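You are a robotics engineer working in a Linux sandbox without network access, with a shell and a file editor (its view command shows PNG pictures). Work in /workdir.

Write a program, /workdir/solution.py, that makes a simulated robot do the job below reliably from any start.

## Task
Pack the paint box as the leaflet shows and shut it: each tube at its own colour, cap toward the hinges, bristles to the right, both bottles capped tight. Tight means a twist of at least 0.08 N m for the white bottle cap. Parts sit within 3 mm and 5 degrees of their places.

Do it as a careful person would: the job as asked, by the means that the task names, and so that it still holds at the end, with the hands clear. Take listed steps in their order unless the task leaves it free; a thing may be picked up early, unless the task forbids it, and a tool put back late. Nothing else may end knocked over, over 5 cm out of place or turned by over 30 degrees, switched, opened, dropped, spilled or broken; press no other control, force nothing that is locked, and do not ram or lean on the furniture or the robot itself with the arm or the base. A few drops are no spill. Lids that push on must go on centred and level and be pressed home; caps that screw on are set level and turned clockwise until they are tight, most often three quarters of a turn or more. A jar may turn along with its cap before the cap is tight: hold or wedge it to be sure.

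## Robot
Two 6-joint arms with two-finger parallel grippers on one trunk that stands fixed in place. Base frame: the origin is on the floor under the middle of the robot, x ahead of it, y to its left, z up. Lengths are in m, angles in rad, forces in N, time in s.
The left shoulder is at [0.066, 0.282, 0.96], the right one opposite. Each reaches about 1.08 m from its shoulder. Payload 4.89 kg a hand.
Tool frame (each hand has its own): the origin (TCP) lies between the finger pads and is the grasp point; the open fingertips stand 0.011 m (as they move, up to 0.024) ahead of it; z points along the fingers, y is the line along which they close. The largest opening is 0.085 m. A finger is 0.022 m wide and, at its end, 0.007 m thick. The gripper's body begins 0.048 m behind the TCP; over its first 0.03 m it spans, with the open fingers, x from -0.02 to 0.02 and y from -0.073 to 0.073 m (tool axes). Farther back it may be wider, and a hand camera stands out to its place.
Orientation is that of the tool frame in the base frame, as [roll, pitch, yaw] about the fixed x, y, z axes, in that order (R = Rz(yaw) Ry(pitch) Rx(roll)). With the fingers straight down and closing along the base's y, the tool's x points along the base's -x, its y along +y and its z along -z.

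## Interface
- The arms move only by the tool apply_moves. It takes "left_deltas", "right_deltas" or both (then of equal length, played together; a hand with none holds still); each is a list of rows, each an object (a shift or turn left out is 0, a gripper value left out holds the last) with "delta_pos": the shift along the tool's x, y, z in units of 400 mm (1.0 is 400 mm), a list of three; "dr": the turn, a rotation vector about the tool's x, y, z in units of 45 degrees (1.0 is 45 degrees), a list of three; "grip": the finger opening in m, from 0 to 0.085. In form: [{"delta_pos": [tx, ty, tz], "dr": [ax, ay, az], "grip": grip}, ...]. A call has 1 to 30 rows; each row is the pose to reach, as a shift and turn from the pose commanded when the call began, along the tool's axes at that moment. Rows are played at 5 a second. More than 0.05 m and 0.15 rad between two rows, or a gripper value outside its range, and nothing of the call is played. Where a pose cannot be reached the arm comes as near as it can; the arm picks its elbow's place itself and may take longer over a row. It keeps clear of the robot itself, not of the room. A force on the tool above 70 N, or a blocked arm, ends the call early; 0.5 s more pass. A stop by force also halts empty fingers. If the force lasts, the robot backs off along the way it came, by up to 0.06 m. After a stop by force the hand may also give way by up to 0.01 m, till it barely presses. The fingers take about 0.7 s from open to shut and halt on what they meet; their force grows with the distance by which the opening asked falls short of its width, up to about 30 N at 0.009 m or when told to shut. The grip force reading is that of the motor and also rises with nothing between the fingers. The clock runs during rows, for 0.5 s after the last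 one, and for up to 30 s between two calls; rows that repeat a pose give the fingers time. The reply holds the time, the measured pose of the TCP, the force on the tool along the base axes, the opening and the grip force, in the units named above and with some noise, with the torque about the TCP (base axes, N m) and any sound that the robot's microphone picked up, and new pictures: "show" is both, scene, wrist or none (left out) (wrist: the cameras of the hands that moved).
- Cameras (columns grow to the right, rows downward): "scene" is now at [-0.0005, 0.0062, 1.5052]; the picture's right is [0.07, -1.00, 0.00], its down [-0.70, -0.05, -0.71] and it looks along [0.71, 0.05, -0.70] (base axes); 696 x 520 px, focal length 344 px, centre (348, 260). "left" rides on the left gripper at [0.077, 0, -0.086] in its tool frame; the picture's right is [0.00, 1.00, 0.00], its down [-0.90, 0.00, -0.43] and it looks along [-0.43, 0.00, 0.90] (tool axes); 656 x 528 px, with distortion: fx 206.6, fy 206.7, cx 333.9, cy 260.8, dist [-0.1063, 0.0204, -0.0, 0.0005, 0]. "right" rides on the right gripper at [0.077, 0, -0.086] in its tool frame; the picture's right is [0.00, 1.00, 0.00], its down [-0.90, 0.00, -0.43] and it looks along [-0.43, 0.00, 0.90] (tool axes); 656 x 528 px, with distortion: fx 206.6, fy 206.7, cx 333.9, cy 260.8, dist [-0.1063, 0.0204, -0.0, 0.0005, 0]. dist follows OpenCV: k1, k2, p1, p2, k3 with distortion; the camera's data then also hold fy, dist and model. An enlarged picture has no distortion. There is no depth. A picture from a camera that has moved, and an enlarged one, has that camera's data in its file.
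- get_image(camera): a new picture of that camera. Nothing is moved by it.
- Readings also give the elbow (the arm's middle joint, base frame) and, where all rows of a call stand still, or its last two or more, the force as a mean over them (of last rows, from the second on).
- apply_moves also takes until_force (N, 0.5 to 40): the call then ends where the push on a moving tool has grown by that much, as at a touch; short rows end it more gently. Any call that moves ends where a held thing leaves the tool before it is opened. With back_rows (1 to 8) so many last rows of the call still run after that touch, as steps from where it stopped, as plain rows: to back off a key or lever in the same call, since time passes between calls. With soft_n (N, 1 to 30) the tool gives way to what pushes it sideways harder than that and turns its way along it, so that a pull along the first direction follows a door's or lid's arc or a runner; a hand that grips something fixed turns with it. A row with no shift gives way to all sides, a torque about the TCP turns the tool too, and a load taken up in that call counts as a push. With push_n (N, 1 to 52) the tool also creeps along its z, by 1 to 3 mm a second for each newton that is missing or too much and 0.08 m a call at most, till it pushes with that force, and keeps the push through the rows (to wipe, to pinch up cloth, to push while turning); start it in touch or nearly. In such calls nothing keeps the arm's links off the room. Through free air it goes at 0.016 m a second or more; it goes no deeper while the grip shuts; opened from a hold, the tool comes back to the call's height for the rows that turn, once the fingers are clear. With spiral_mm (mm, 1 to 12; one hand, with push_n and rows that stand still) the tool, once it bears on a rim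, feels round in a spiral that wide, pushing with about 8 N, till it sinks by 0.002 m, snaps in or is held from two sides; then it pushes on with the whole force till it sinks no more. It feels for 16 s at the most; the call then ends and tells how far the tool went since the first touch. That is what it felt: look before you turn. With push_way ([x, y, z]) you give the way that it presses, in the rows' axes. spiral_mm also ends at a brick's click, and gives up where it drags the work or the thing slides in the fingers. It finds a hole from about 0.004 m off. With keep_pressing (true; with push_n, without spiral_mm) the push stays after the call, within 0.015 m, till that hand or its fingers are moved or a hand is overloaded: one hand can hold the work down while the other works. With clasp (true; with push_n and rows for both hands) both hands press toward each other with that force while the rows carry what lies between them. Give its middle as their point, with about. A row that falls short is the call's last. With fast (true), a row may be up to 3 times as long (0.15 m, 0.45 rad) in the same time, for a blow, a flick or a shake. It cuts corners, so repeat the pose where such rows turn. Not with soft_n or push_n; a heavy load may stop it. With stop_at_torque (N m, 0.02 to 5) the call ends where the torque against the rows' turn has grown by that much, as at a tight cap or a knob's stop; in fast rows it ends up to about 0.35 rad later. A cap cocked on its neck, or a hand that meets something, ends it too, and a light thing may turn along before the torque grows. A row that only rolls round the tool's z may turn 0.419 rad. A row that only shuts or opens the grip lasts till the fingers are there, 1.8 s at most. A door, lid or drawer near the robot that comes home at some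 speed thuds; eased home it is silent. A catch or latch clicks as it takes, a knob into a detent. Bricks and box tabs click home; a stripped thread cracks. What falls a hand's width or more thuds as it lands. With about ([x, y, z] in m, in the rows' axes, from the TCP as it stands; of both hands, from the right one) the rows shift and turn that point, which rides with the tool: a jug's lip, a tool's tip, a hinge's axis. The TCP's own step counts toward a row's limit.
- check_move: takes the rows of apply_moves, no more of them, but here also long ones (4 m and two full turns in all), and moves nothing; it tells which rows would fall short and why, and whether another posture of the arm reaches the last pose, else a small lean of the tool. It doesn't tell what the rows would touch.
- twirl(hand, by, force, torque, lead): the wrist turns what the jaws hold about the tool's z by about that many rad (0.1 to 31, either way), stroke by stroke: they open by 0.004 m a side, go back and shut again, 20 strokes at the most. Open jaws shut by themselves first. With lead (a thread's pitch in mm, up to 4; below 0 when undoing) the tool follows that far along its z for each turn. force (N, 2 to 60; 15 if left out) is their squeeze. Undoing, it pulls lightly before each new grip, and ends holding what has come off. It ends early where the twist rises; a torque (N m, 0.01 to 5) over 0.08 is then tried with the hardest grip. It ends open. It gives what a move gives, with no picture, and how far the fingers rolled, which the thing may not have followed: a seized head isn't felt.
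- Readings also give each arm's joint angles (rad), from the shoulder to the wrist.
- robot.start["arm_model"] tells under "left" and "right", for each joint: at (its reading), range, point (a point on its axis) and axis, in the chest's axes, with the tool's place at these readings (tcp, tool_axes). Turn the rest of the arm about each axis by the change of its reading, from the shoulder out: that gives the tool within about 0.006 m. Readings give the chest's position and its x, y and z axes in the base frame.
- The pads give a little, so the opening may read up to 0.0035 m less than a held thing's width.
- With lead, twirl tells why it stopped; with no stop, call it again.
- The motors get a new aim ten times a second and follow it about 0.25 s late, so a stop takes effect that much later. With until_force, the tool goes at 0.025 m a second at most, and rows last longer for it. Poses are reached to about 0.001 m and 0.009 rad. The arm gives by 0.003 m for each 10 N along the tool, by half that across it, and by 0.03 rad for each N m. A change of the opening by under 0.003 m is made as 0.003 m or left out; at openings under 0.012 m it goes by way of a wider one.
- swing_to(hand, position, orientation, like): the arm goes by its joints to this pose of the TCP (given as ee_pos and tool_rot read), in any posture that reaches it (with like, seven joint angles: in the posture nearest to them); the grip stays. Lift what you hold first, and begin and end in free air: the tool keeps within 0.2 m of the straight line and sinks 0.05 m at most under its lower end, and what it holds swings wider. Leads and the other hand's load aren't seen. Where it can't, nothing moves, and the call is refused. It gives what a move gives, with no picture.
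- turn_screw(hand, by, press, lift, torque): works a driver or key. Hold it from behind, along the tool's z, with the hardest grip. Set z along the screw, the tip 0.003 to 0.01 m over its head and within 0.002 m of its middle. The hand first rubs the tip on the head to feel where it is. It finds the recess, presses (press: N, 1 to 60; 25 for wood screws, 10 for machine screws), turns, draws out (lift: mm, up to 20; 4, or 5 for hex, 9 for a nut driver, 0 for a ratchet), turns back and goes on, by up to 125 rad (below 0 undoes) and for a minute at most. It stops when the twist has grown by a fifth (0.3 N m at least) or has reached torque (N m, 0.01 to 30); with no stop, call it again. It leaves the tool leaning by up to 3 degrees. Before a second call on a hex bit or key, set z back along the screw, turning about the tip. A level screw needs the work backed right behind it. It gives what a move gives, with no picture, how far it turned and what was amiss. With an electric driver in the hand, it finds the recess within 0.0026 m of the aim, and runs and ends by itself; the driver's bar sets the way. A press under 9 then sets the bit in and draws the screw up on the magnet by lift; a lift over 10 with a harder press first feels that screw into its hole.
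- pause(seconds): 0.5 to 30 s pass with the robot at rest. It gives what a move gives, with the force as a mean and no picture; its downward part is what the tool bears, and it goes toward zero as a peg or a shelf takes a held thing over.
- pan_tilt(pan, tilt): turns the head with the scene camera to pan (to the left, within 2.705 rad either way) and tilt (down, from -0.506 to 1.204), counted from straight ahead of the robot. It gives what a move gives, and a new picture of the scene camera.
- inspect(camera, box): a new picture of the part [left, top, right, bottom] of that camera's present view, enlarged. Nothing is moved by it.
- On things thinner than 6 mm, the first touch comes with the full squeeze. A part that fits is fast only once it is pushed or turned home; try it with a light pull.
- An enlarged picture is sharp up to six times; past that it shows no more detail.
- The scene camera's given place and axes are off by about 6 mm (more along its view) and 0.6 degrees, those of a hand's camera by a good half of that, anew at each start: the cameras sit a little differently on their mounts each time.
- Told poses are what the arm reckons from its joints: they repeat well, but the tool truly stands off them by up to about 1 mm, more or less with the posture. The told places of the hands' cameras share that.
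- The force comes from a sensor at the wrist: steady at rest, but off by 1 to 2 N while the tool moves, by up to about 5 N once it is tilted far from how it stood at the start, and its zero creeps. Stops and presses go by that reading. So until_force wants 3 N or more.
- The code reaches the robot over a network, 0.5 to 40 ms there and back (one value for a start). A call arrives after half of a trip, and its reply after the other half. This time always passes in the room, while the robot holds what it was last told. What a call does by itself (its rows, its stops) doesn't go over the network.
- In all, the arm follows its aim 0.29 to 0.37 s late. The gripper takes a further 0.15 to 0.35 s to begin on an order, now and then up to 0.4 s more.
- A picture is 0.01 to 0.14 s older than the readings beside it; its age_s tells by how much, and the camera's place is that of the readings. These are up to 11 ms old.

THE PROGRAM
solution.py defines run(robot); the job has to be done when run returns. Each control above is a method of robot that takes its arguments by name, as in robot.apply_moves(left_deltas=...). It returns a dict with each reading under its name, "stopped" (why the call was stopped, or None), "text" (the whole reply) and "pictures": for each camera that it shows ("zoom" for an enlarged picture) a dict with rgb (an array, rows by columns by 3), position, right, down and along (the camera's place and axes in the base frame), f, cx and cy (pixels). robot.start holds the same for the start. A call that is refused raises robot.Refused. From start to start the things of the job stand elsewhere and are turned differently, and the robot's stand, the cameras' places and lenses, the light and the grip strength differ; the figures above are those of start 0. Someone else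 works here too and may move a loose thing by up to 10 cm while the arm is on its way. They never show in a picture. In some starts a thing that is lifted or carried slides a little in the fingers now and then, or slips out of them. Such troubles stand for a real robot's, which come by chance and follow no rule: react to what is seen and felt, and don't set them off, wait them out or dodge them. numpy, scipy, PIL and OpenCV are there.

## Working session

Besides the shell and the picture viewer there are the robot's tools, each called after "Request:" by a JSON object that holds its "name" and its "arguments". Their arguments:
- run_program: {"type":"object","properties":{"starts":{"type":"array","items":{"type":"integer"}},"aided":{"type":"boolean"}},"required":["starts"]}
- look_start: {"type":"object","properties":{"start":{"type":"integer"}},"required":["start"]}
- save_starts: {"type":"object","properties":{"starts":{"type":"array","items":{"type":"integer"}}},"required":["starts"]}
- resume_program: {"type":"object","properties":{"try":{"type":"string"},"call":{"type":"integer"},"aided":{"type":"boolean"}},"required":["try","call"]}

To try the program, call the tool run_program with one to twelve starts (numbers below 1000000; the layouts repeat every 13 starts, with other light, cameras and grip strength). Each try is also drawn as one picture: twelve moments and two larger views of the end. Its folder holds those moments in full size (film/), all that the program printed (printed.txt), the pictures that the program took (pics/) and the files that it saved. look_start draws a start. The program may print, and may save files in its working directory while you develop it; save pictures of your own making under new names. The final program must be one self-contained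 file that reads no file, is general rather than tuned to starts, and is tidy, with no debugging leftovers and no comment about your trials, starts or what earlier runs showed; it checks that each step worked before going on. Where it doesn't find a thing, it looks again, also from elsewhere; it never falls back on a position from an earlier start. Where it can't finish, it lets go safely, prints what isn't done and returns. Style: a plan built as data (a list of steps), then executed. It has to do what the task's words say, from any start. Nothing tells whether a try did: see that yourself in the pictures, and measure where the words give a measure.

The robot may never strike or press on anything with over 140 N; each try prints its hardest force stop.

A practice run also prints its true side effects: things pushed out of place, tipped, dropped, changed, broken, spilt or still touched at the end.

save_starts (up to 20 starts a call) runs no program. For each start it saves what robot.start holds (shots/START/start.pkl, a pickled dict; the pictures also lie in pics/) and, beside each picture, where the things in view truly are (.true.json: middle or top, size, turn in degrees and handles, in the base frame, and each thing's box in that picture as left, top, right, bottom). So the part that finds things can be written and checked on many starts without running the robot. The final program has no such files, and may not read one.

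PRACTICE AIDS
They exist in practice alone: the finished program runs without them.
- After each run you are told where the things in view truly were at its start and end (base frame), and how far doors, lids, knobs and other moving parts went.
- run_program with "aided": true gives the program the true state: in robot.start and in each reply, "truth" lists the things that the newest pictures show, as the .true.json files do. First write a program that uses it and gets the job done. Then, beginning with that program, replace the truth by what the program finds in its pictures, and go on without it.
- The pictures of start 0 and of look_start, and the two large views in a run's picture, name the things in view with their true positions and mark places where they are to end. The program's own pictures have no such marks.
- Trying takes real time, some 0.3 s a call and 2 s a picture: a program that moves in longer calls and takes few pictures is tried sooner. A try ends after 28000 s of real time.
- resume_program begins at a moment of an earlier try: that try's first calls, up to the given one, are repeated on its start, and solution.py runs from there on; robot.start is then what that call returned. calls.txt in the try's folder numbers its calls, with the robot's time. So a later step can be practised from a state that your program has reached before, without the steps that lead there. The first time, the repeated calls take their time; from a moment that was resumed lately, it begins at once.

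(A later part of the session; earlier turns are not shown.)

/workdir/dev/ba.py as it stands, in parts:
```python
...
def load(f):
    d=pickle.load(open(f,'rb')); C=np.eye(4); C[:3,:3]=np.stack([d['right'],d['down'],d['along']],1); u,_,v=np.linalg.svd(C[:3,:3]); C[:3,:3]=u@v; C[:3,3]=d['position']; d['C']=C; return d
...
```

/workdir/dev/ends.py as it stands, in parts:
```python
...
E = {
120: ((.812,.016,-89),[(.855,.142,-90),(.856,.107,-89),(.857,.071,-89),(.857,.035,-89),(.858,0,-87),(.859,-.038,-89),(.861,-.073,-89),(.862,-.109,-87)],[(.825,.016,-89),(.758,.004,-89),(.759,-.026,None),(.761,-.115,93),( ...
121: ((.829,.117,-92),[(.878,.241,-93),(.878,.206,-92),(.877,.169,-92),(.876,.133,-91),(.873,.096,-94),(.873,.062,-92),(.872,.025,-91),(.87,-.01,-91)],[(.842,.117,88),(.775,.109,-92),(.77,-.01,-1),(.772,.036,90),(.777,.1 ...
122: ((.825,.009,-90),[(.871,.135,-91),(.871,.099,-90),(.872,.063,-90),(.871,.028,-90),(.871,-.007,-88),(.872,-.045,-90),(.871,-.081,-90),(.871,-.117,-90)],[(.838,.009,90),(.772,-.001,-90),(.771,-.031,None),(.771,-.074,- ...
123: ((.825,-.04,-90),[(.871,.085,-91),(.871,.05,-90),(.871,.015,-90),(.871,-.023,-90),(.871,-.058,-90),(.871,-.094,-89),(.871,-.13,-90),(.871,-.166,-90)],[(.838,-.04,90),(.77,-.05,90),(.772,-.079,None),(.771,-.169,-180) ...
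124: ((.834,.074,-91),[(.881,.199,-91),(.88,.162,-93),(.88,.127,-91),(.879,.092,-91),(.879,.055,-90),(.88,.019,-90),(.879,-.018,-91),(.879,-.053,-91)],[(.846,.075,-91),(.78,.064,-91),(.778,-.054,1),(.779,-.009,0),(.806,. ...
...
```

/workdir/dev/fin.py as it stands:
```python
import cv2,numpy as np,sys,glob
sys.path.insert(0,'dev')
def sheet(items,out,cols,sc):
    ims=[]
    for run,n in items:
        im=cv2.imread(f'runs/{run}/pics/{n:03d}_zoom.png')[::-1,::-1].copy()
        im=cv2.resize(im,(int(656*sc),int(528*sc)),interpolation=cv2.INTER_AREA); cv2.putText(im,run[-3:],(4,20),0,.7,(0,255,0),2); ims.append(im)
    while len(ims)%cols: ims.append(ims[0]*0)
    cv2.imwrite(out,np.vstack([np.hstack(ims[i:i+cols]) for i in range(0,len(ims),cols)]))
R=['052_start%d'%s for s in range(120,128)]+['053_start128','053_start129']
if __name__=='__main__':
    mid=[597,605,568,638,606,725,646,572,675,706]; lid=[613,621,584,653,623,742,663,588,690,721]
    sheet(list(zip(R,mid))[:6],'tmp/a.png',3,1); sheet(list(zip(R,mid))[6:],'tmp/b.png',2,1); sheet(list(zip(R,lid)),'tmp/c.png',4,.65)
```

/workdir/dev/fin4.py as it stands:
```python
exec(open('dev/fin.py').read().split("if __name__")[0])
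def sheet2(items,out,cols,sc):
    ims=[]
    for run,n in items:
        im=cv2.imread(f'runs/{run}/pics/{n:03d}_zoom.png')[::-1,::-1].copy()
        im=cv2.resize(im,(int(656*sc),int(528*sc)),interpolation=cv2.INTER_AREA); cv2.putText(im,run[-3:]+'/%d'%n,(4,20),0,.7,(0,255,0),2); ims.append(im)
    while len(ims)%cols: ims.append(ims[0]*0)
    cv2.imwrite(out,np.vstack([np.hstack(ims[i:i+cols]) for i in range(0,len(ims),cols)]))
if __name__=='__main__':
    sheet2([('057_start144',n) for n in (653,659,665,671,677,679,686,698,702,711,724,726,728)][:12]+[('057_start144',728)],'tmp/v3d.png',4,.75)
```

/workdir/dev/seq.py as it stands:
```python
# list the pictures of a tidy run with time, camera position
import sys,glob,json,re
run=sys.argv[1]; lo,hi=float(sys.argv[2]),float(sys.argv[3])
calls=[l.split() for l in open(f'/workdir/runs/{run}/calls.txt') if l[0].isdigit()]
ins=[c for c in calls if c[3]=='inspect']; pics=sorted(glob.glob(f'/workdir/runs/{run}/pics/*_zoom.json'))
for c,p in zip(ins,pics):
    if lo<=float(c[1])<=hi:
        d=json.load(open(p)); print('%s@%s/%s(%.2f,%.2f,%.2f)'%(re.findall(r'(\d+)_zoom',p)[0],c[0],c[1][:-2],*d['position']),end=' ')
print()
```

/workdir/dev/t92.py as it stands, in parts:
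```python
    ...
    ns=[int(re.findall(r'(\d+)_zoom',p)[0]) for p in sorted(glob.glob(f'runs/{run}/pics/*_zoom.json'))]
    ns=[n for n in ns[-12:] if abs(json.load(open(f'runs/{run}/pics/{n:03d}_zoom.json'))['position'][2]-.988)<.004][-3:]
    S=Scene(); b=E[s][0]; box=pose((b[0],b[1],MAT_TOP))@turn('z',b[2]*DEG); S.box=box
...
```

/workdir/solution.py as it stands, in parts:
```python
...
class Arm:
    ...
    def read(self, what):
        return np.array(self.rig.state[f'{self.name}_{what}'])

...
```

View /workdir/tmp/v3d.png

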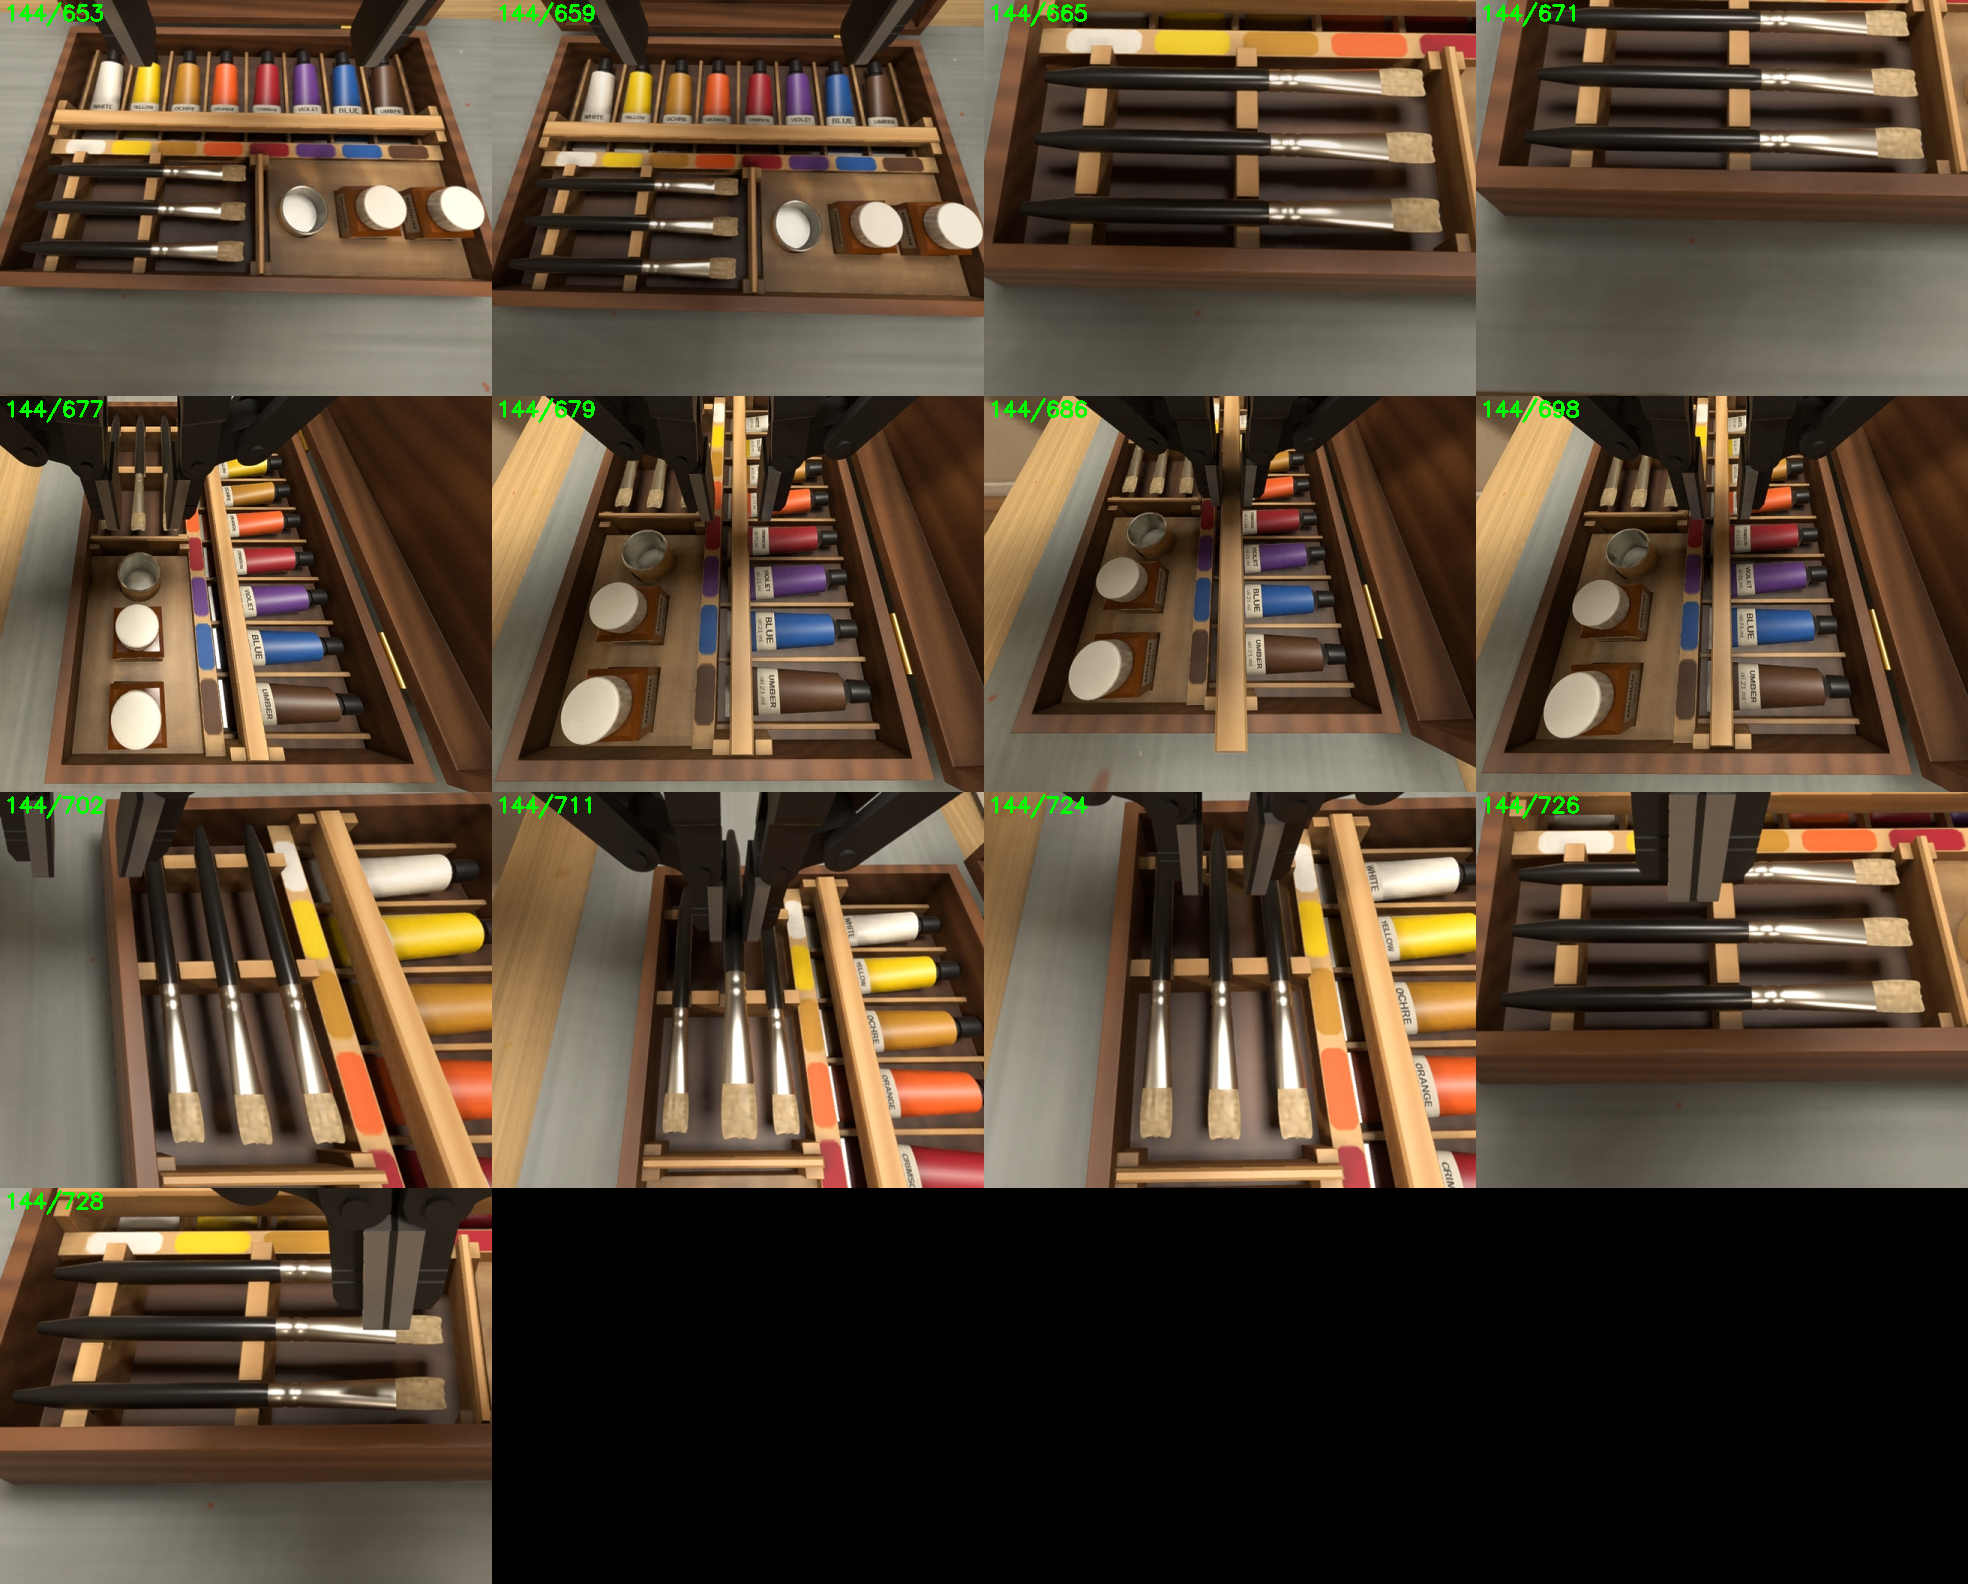

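View /workdir/tmp/v3c.png

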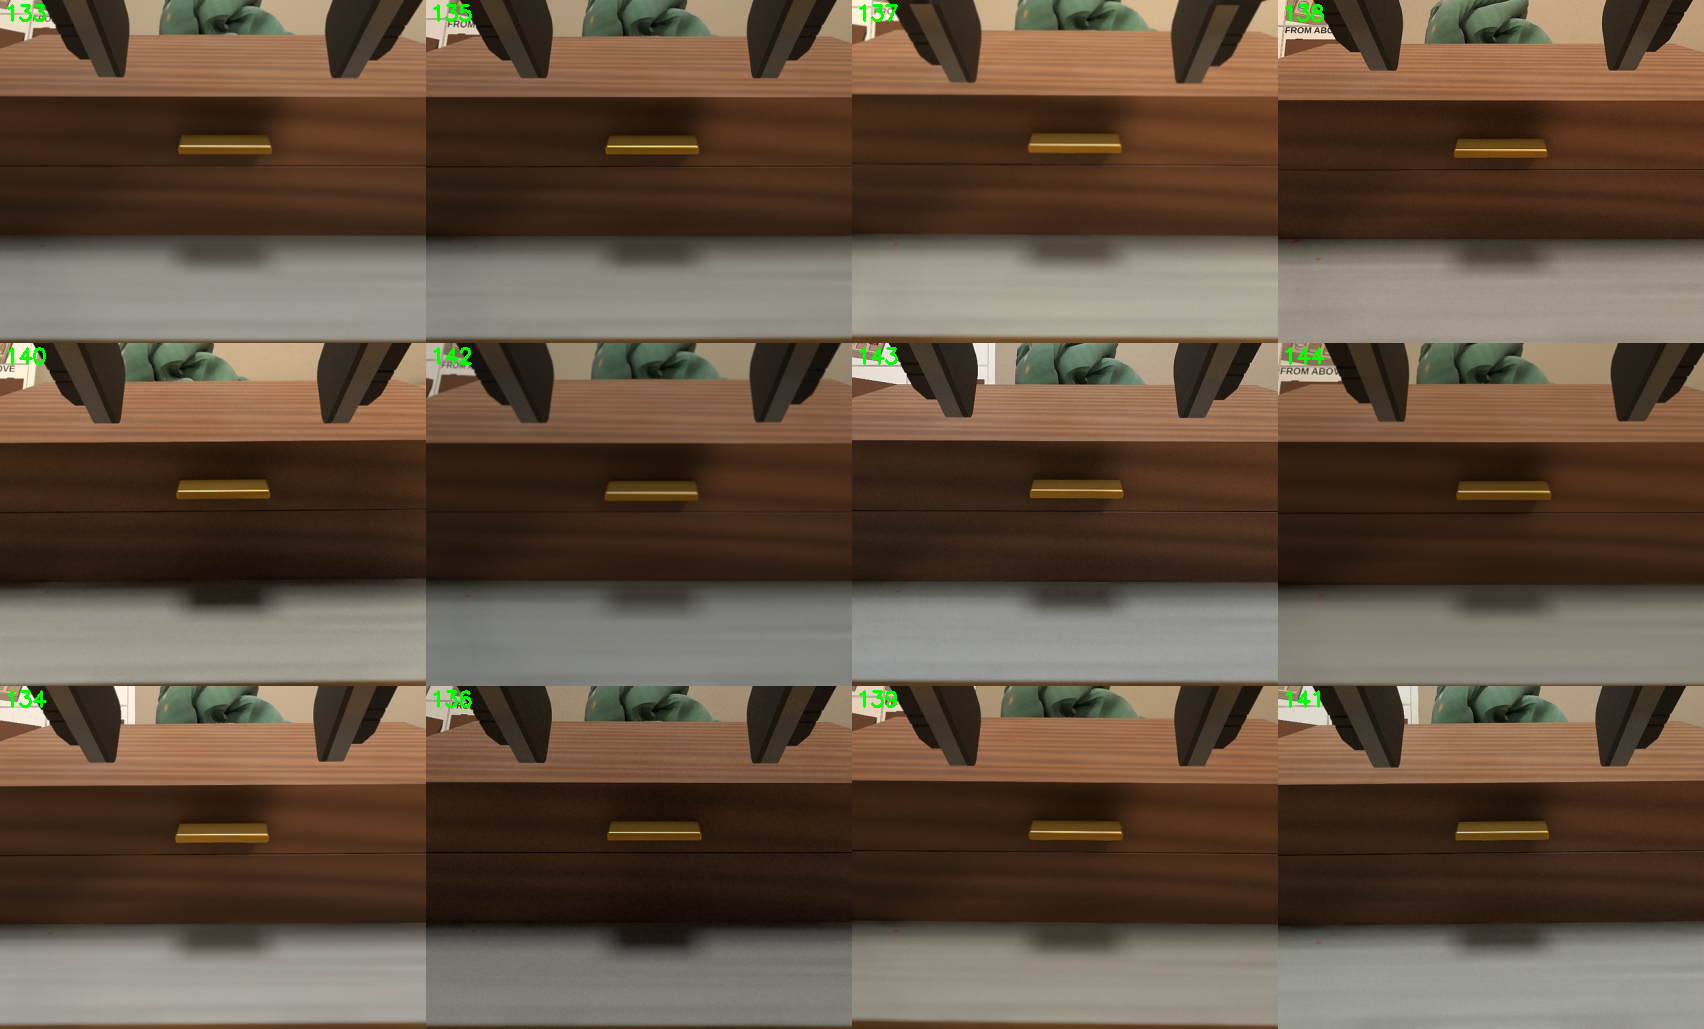

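```bash
cd /workdir && cat >> dev/ends_more.py <<'EOF'
E[134]=((.827,.117,-92),[],[])
E[136]=((.824,-.041,-90),[],[])
E[139]=((.834,.009,-91),[],[])
E[141]=((.839,.024,-91),[],[])
EOF
sed -i 's/-\.988)<\.004\]/-.987)<.007]/' dev/t92.py
for s in 134 136 139 141; do (timeout 400 python dev/t92.py $s > tmp/t92_$s.txt 2>&1 &) ; done; sleep 45; tail -n 5 tmp/t92_13[469].txt tmp/t92_141.txt; ls runs/058_start134/film
```

```text
==> tmp/t92_134.txt <==

==> tmp/t92_136.txt <==

==> tmp/t92_139.txt <==

==> tmp/t92_141.txt <==
00_0s.png
01_53s.png
02_85s.png
03_123s.png
04_161s.png
05_201s.png
06_253s.png
07_316s.png
08_391s.png
09_541s.png
10_732s.png
11_895s.png
```

```bash
cd /workdir && sleep 30; tail -n 5 tmp/t92_13[469].txt tmp/t92_141.txt; pgrep -af t92 | head; python - <<'EOF'
import cv2,numpy as np,glob
ims=[]
for r in sorted(glob.glob('runs/05[78]_start*')):
    f=sorted(glob.glob(r+'/film/*.png'))[-1]; im=cv2.imread(f); 
    im=cv2.resize(im,(480,int(480*im.shape[0]/im.shape[1])),interpolation=cv2.INTER_AREA); cv2.putText(im,r[-3:]+' '+f.split('_')[-1][:-4],(4,20),0,.7,(0,255,0),2); ims.append(im)
cv2.imwrite('tmp/v3e.png',np.vstack([np.hstack(ims[i:i+4]) for i in range(0,12,4)]))
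EOF
grep -n -i -v -E 'apply_moves$|inspect$' runs/058_start136/calls.txt | head -30;  grep -n -i -v -E 'apply_moves$|inspect$' runs/057_start138/calls.txt | head -40
```

```text
==> tmp/t92_134.txt <==
   box support [0.34 0.34 0.62 0.62 0.62 0.44 0.34 0.3 ] [-0.7  4.3  1.7 -0.4 -0.3  0.2]
   box support [0.3  0.38 0.34 0.69 0.69 0.39 0.33 0.27] [-3.3  2.7  1.6  0.2 -0.6  0.2]
   box support [0.37 0.38 0.7  0.7  0.7  0.52 0.53 0.29] [-3.  -0.3  1.5  0.3 -0.3  0.3]
134 cap 1.7 | orange tube 1.6 | keeper bar 1.6  || brushes [0.5, 0.8, 0.5] caps [1.4, 1.7] worst turn cap 1.9 min support 0.52

==> tmp/t92_136.txt <==
   box support [0.37 0.36 0.5  0.66 0.66 0.47 0.32 0.3 ] [-4.5  3.   0.5 -0.2  0.4 -0.1]
   box support [0.41 0.36 0.4  0.72 0.72 0.38 0.3  0.28] [-3.1 -1.   0.3 -0.2 -0.  -0.2]
   box support [0.38 0.35 0.71 0.71 0.71 0.53 0.34 0.3 ] [ 1.1 -1.9  0.4 -0.5 -0.4 -0.1]
136 white tube 2.1 | cap 1.9 | cap 1.5  || brushes [0.4, 0.3, 0.3] caps [1.5, 1.9] worst turn white tube 1.7 min support 0.48

==> tmp/t92_139.txt <==
   box support [0.68 0.68 0.48 0.33 0.3  0.31 0.31 0.27] [ 5.7  3.3 -9.5 -0.1 -0.4 -0.5]
   box support [0.72 0.72 0.5  0.33 0.28 0.29 0.3  0.27] [ 1.6  5.2 -9.8  0.4 -0.4 -0.6]
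   box support [0.7  0.7  0.4  0.34 0.3  0.31 0.3  0.29] [ -2.7   2.9 -10.    0.3  -0.1  -0.5]
139 cap 1.9 | divider 1.6 | keeper bar 1.4  || brushes [0.9, 0.9, 0.6] caps [1.3, 1.9] worst turn white tube 1.7 min support 0.51

==> tmp/t92_141.txt <==
   box support [0.37 0.7  0.7  0.7  0.44 0.32 0.32 0.32] [ 3.9  3.3 -3.7 -0.1 -0.3  0.2]
   box support [0.47 0.72 0.72 0.72 0.33 0.32 0.31 0.28] [ 1.1  4.4 -3.9  0.2 -0.3  0.2]
   box support [0.37 0.71 0.71 0.7  0.41 0.32 0.3  0.33] [-1.2  3.  -3.9 -0.1 -0.1  0.2]
141 orange tube 2.3 | divider 1.7 | cap 1.7  || brushes [0.7, 0.7, 0.8] caps [1.1, 1.7] worst turn orange tube 2.6 min support 0.49
21:21 60.3 s pause
24:24 64.3 s pause
48:48 95.3 s pause
51:51 99.3 s pause
77:77 129.8 s pause
101:101 158.9 s pause
104:104 163.1 s pause
127:127 190.1 s pause
130:130 194.3 s pause
158:158 231.8 s pause
184:184 267.1 s pause
187:187 270.8 s pause
210:210 299.3 s pause
213:213 303.2 s pause
276:276 409.5 s pause
406:406 636.7 s twirl
446:446 728.7 s twirl
147:147 306.1 s pause
150:150 310.1 s pause
174:174 345.5 s pause
177:177 349.4 s pause
202:202 379.1 s pause
205:205 383.1 s pause
226:226 408.9 s pause
229:229 412.8 s pause
253:253 443.1 s pause
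256:256 447.1 s pause
279:279 474.6 s pause
282:282 478.6 s pause
306:306 506.8 s pause
309:309 510.7 s pause
333:333 540.7 s pause
336:336 544.6 s pause
451:451 721.3 s pause
541:541 878.5 s pause
560:560 931.9 s pause
624:624 1104.7 s twirl
665:665 1207.4 s twirl
731:731 1301.0 s pause
```

View /workdir/tmp/v3e.png

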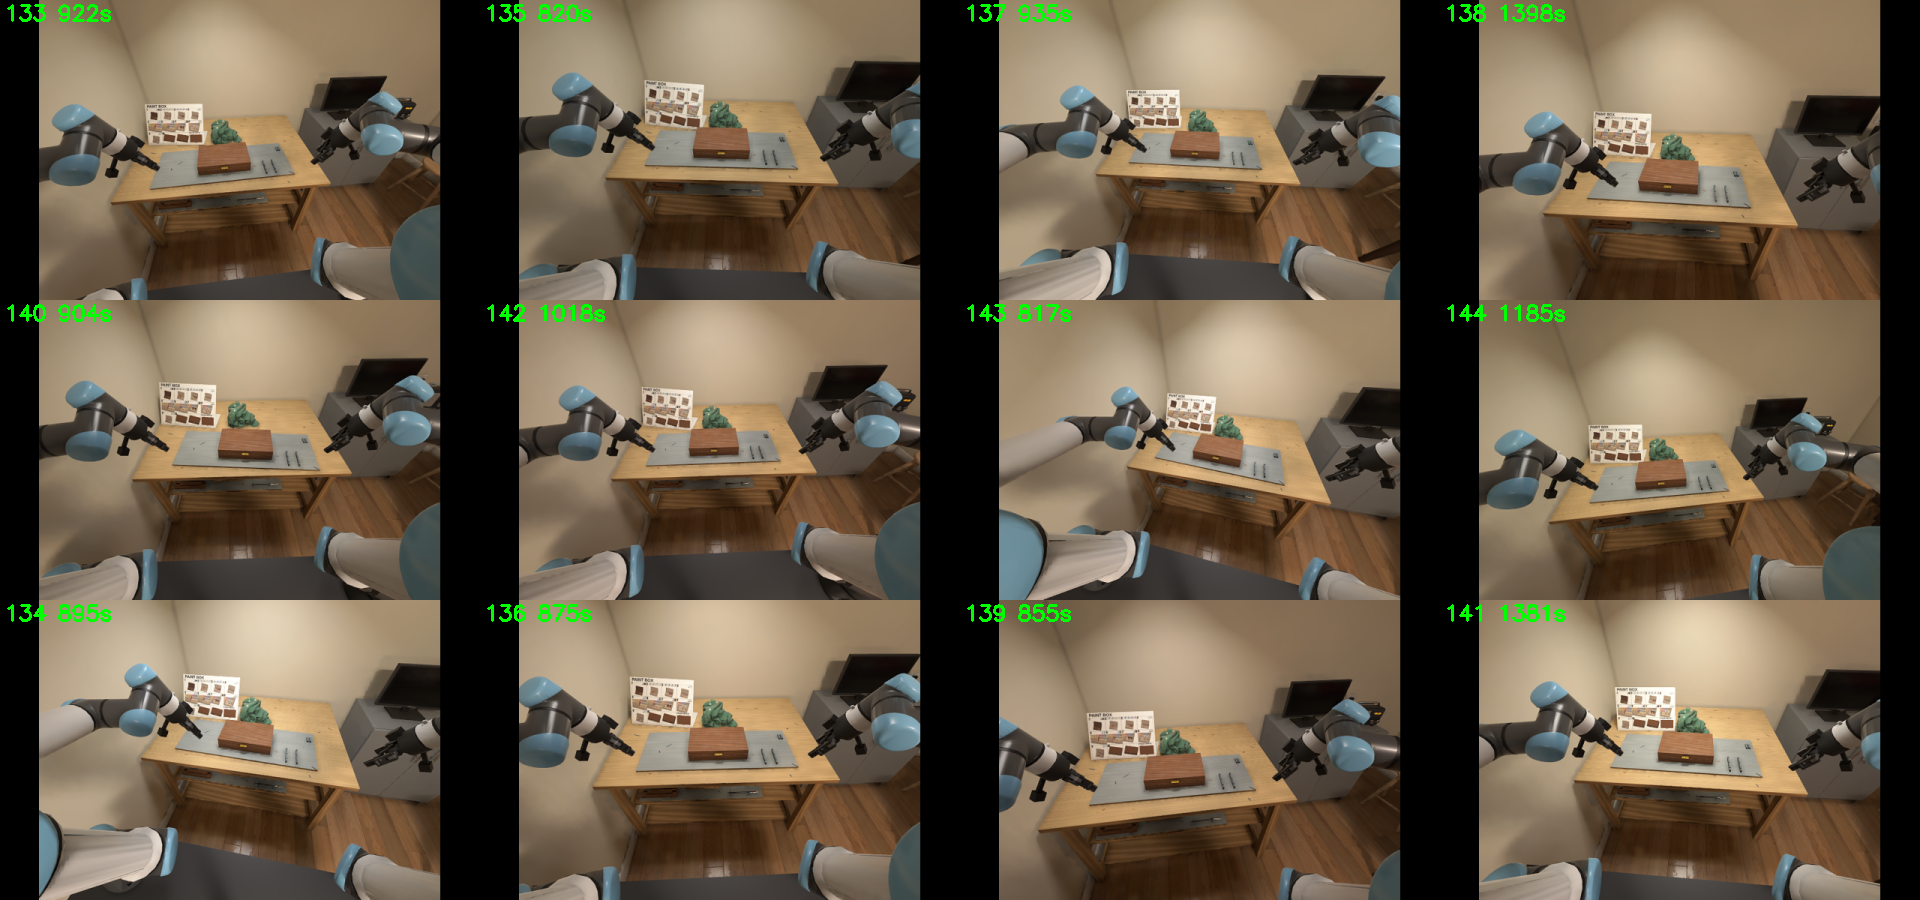

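```bash
cd /workdir; grep -n -i -E 'brush rest|REST\b|RACK' solution.py | head; python - <<'EOF'
import json,glob
f=sorted(glob.glob('shots/*/pics/*scene*.true.json')+glob.glob('shots/*/*scene*.true.json'))[0]; d=json.load(open(f)); 
print(f); 
t=d if isinstance(d,list) else d.get('things',d)
print([x.get('name') for x in t] if isinstance(t,list) else list(t))
EOF
python dev/seq.py 058_start136 540 740; echo; python dev/seq.py 057_start138 760 1360
```

```text
143:        """About how far the nearest of the points is outside the shape (negative inside), up to a limit."""
268:BAR_NOTCH, DIVIDER_GROOVE, RACKS, NOTCHES = 13.2, 10.55, (-125, -68), (-28, -54, -80)
285:    for x in RACKS:
345:    """The mat with the divider's stand and the brushes' rest, from the middle of the mat's top."""
390:FIXTURES, REST = Shape(BENCH.solids[1:]), Shape(BENCH.solids[3:])
528:    """Pair a shape's edge points with the nearest clear edges of a view, up to `reach` m away."""
764:    chosen, nearest = [], np.full(len(points), np.inf)
766:        chosen.append(int(nearest.argmax()))
767:        nearest = np.minimum(nearest, np.linalg.norm(points - points[chosen[-1]], axis=1))
797:        crest = xx + yy > 0.7 * cv2.dilate(xx + yy, square)
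shots/0/pics/000_scene.true.json
['walnut paint box', 'small white paint tube', 'small yellow paint tube', 'small ochre paint tube', 'small orange paint tube', 'small crimson paint tube', 'small violet paint tube', 'small blue paint tube', 'small umber paint tube', 'tube keeper bar', 'box divider', 'box dipper', 'square medium bottle', 'square medium bottle', 'short black brush', 'short black brush']
417@375/548(0.77,-0.08,0.92) 419@377/552(0.73,-0.25,0.93) 421@379/554(0.73,-0.31,0.91) 429@386/566(0.70,-0.12,0.96) 430@387/566(0.42,0.36,1.10) 432@389/568(0.70,-0.12,0.92) 433@390/568(0.42,0.36,1.10) 441@398/578(0.70,-0.13,0.96) 443@400/580(0.70,-0.12,0.96) 454@410/640(0.70,-0.18,0.98) 456@412/641(0.70,-0.12,0.96) 458@414/644(0.79,-0.20,0.93) 460@416/645(0.79,-0.26,0.91) 468@424/657(0.70,-0.17,0.96) 469@425/658(0.42,0.36,1.10) 471@427/659(0.70,-0.17,0.92) 472@428/659(0.42,0.36,1.10) 483@438/671(0.69,-0.17,0.96) 485@440/673(0.69,-0.17,0.96) 496@450/732(0.69,-0.11,0.98) 498@452/734(0.70,-0.17,0.96) 500@454/738(0.80,-0.25,0.94) 502@456/739(0.74,-0.25,0.92) 

513@471/761(0.69,-0.12,1.13) 515@473/764(0.73,-0.38,1.13) 518@475/772(0.83,-0.25,0.91) 520@477/774(0.83,-0.19,0.89) 529@486/789(0.78,-0.07,0.90) 530@487/789(0.41,0.36,1.11) 532@489/791(0.78,-0.07,0.87) 533@490/791(0.41,0.36,1.11) 541@498/802(0.78,-0.07,0.90) 543@500/809(0.94,-0.21,0.86) 545@502/810(0.91,-0.15,0.84) 559@515/837(0.67,-0.02,0.94) 561@517/838(0.66,-0.08,0.92) 568@524/852(0.78,-0.14,0.86) 569@525/852(0.41,0.36,1.11) 571@527/854(0.78,-0.14,0.83) 572@528/854(0.41,0.36,1.11) 581@536/865(0.78,-0.14,0.86) 583@538/870(0.78,-0.04,0.93) 585@540/873(0.78,-0.10,0.91) 588@543/880(0.81,-0.04,0.99) 590@545/883(0.78,-0.10,0.99) 592@547/886(0.81,-0.17,0.99) 595@549/916(0.83,-0.10,0.92) 597@551/918(0.83,-0.16,0.90) 608@562/934(0.87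,-0.09,0.99) 610@564/937(0.84,-0.16,0.99) 612@566/939(0.87,-0.22,0.99) 615@568/969(0.82,-0.10,0.92) 617@570/970(0.82,-0.16,0.90) 619@572/976(0.79,-0.09,0.86) 621@574/978(0.78,-0.15,0.84) 633@586/1008(0.56,-0.02,0.92) 635@588/1009(0.55,-0.08,0.90) 637@590/1014(0.55,-0.03,0.92) 639@592/1016(0.55,-0.09,0.90) 647@599/1028(0.70,0.03,0.96) 648@600/1028(0.41,-0.46,1.11) 650@602/1030(0.70,0.03,0.92) 651@603/1030(0.41,-0.46,1.11) 664@616/1047(0.71,0.03,0.96) 666@618/1048(0.70,0.03,0.96) 677@628/1108(0.71,0.09,0.98) 679@630/1109(0.70,0.03,0.96) 683@634/1119(0.78,-0.22,0.93) 685@636/1120(0.78,-0.16,0.91) 694@645/1138(0.70,-0.01,0.96) 695@646/1138(0.41,0.36,1.11) 697@648/1139(0.70,-0.01,0.92) 698@649/1140(0.41,0.36,1.11) 706@657/1149(0.70,-0.01,0.96) 708@659/1151(0.70,-0.01,0.96) 719@669/1212(0.70,0.05,0.98) 721@671/1214(0.70,-0.01,0.96) 725@675/1225(0.63,-0.25,0.94) 727@677/1226(0.69,-0.25,0.92) 733@683/1237(0.81,0.13,0.93) 734@684/1237(0.41,-0.46,1.11) 736@686/1239(0.81,0.13,0.90) 737@687/1239(0.41,-0.46,1.11) 745@695/1249(0.81,0.13,0.93) 747@697/1252(0.67,-0.23,0.95) 749@699/1253(0.73,-0.23,0.93) 757@707/1265(0.78,0.14,0.94) 758@708/1265(0.41,-0.46,1.11) 760@710/1267(0.78,0.14,0.91) 761@711/1267(0.41,-0.46,1.11) 770@719/1277(0.78,0.14,0.95) 774@723/1290(0.73,-0.29,0.90) 776@725/1291(0.79,-0.29,0.87) 784@733/1306(0.69,0.04,0.99) 786@735/1308(0.66,-0.03,0.99) 788@737/1311(0.69,-0.09,0.99) 791@740/1329(0.68,-0.16,0.94) 793@742/1331(0.74,-0.16,0.92) 802@750/1343(0.76,0.13,0.94) 803@751/1343(0.41,-0.46,1.11) 805@753/1345(0.76,0.13,0.91) 806@754/1345(0.41,-0.46,1.11) 814@762/1355(0.76,0.13,0.94) 
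```

```bash
cd /workdir && python dev/seq.py 058_start136 385 470; echo; python dev/seq.py 057_start138 695 765; grep -n "pause" solution.py
```

```text
302@266/395(0.84,-0.15,0.93) 304@268/399(0.83,-0.38,0.94) 306@270/400(0.83,-0.44,0.92) 315@278/412(0.86,-0.37,0.99) 317@280/414(0.83,-0.44,0.99) 319@282/417(0.86,-0.50,0.99) 321@284/424(0.82,-0.49,0.93) 323@286/426(0.81,-0.43,0.91) 330@292/436(0.68,-0.05,0.92) 331@293/436(0.42,0.36,1.10) 333@295/438(0.68,-0.05,0.91) 334@296/438(0.42,0.36,1.10) 342@304/451(0.68,-0.05,0.92) 344@306/454(0.56,-0.28,0.93) 346@308/455(0.56,-0.34,0.91) 354@315/468(0.73,-0.01,0.93) 355@316/468(0.42,0.36,1.10) 

481@440/703(0.74,0.01,0.93) 483@442/706(0.80,-0.19,0.93) 485@444/708(0.82,-0.14,0.91) 494@453/723(0.86,-0.09,0.99) 496@455/726(0.82,-0.15,0.99) 499@457/728(0.86,-0.21,0.99) 502@460/741(0.79,0.17,0.99) 504@462/743(0.76,0.11,0.99) 506@464/746(0.79,0.05,0.99) 508@466/752(0.73,0.33,1.13) 510@468/755(0.69,0.10,1.13) 513@471/761(0.69,-0.12,1.13) 515@473/764(0.73,-0.38,1.13) 
966:        self.rig.call('pause', seconds=0.5)
2016:        self.rig.call('pause', seconds=1)
```

```bash
cd /workdir && python - <<'EOF'
exec(open('dev/fin4.py').read().split("if __name__=='__main__':\n    sheet2")[0])
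A='058_start136';B='057_start138'
sheet2([(A,306),(A,317),(A,323),(A,342),(B,485),(B,496),(B,504),(B,520),(B,545),(B,561),(B,585),(B,590),(B,597),(B,610),(B,621),(B,635),(B,776),(B,786),(B,793),(B,814)],'tmp/v3f.png',4,.7)
EOF
sed -n 2005,2030p solution.py
```

```text
                if holds:
                    self.set_down(part, holds[0])
        if not self.holder(part):
            part.lose()

    def holder(self, part):
        return next((arm for arm in self.rig.arms if arm.held is part), None)

    def recover(self, trouble):
        """After a mishap, find out what the hands still hold, and lift those that are close to things."""
        print(trouble)
        self.rig.call('pause', seconds=1)
        for arm in self.rig.arms:
            arm.mishaps += 1
            if arm.lost_load():
                part, arm.held = arm.held, None
                if not self.holder(part):
                    part.pose = arm.pose @ arm.in_hand
                    part.lose()
            if self.scene.bench is not None and hand_room(arm.pose, arm.width, self.scene.things(arm.held)) < 0.008:
                arm.play(arm.path(shift(z=HOVER) @ arm.aim))

    def persist(self, done, attempt, tries, failure):
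        """Make attempts until something is done, recovering from each mishap."""
        for _ in range(tries):
            if done():
```

View /workdir/tmp/v3f.png

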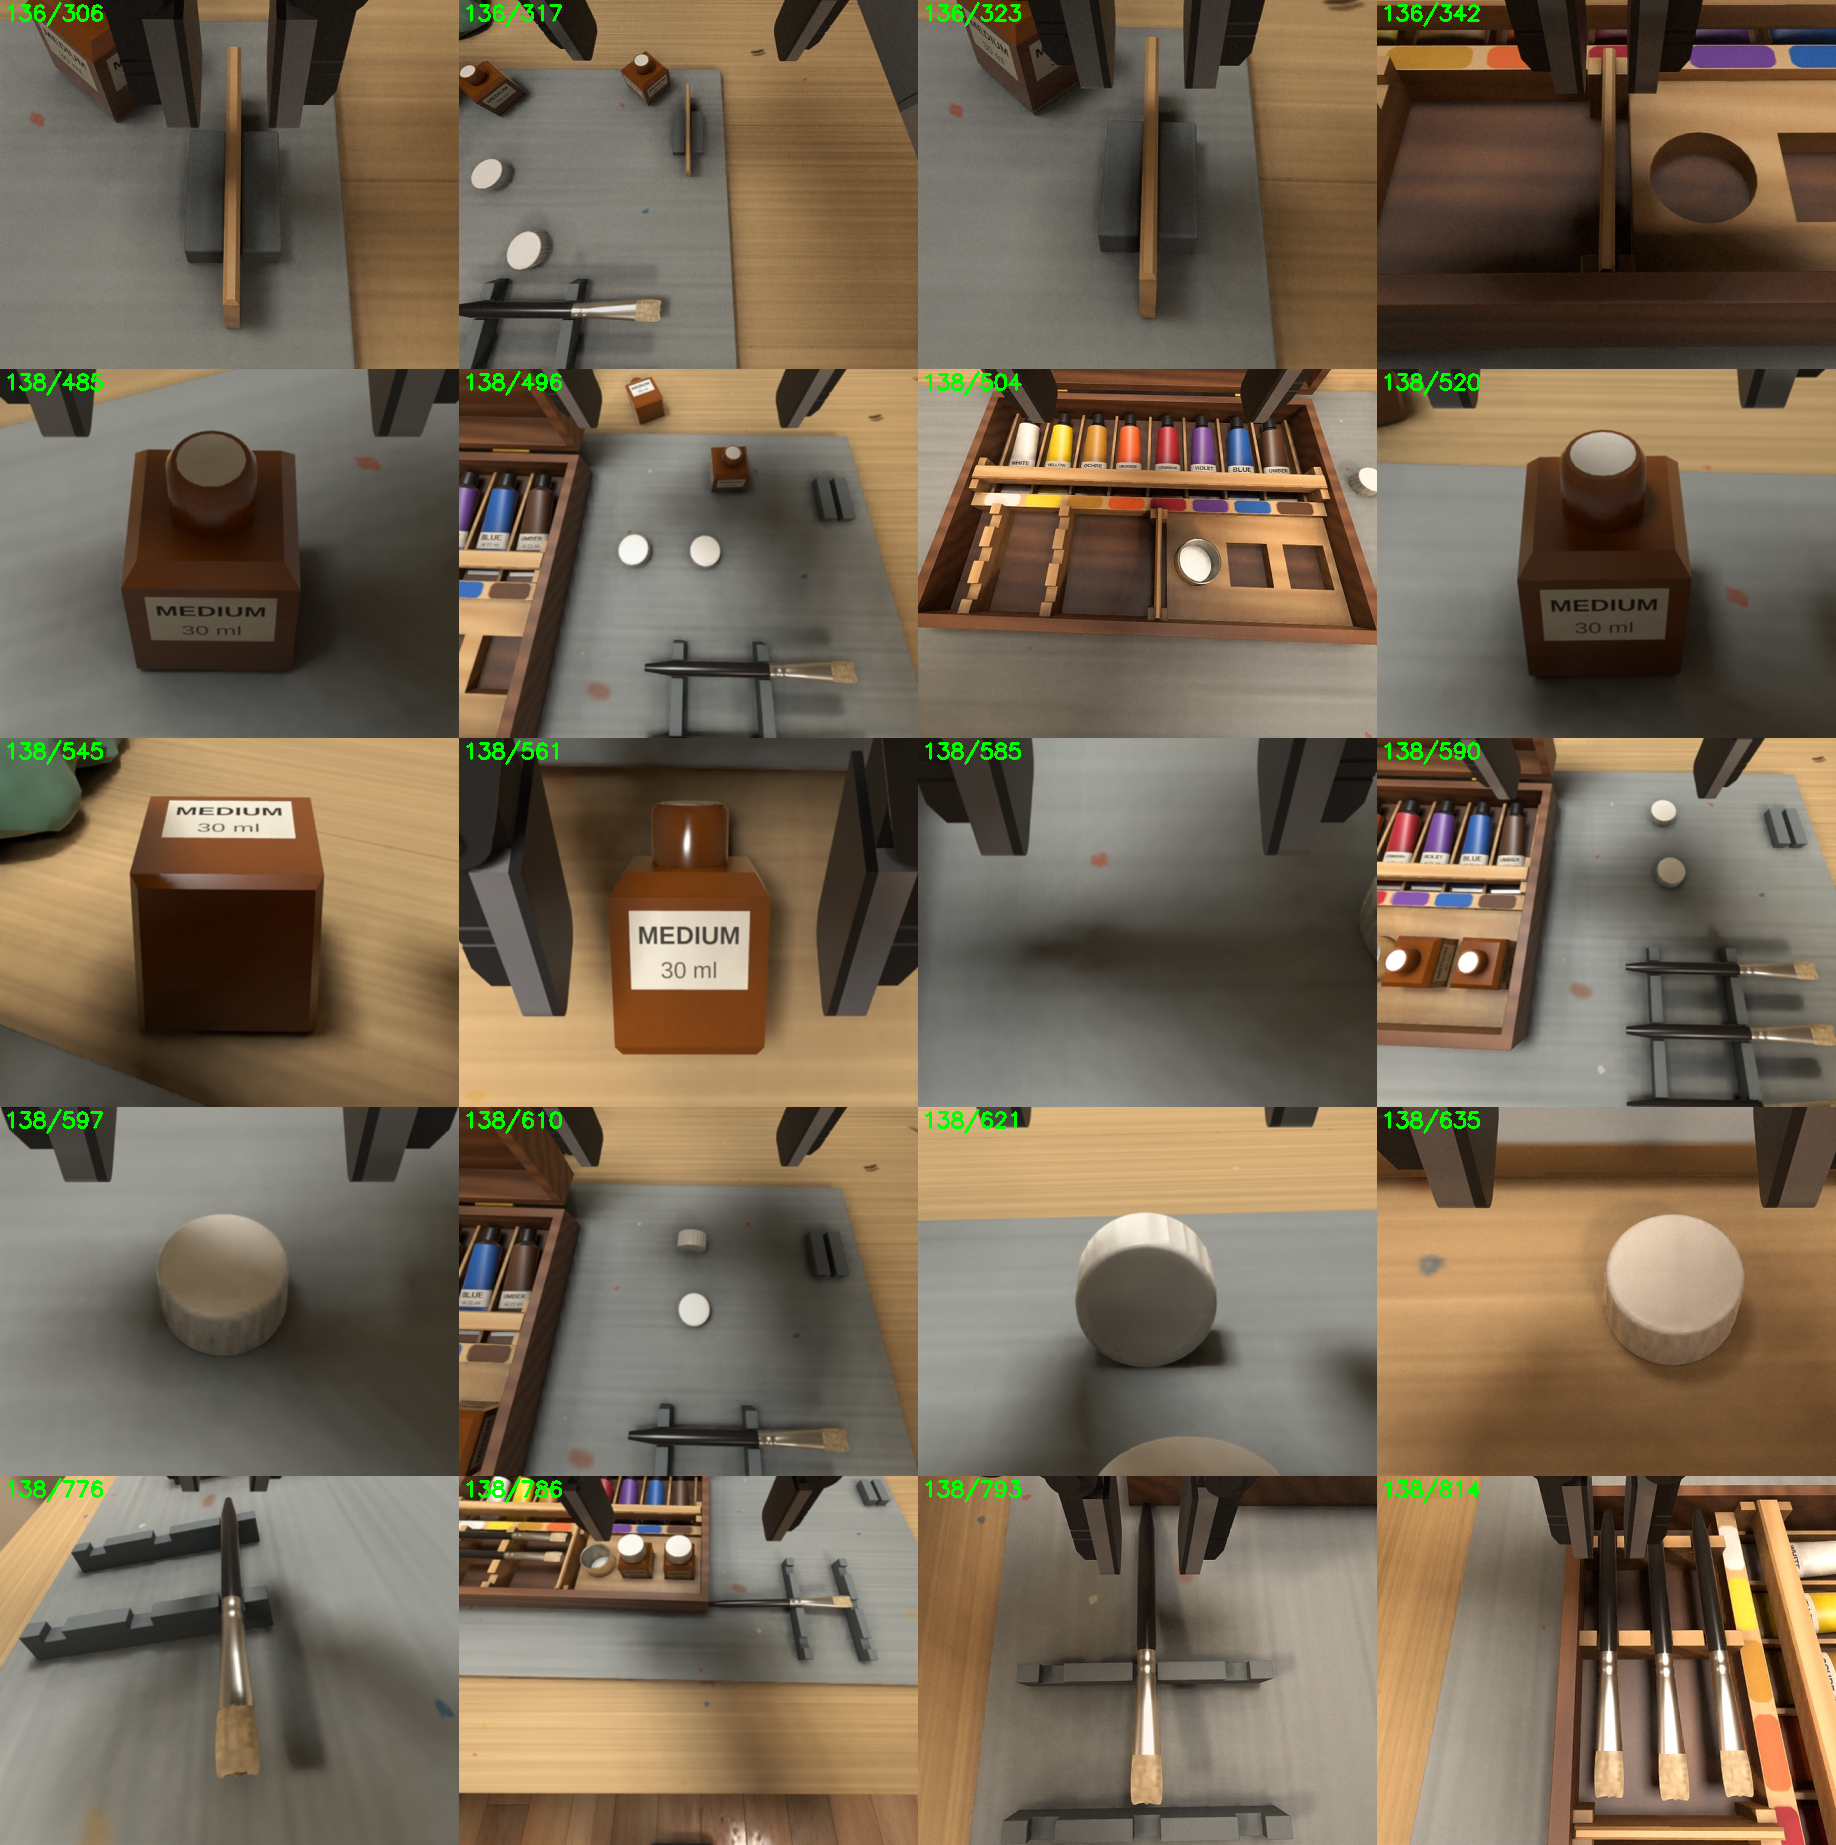

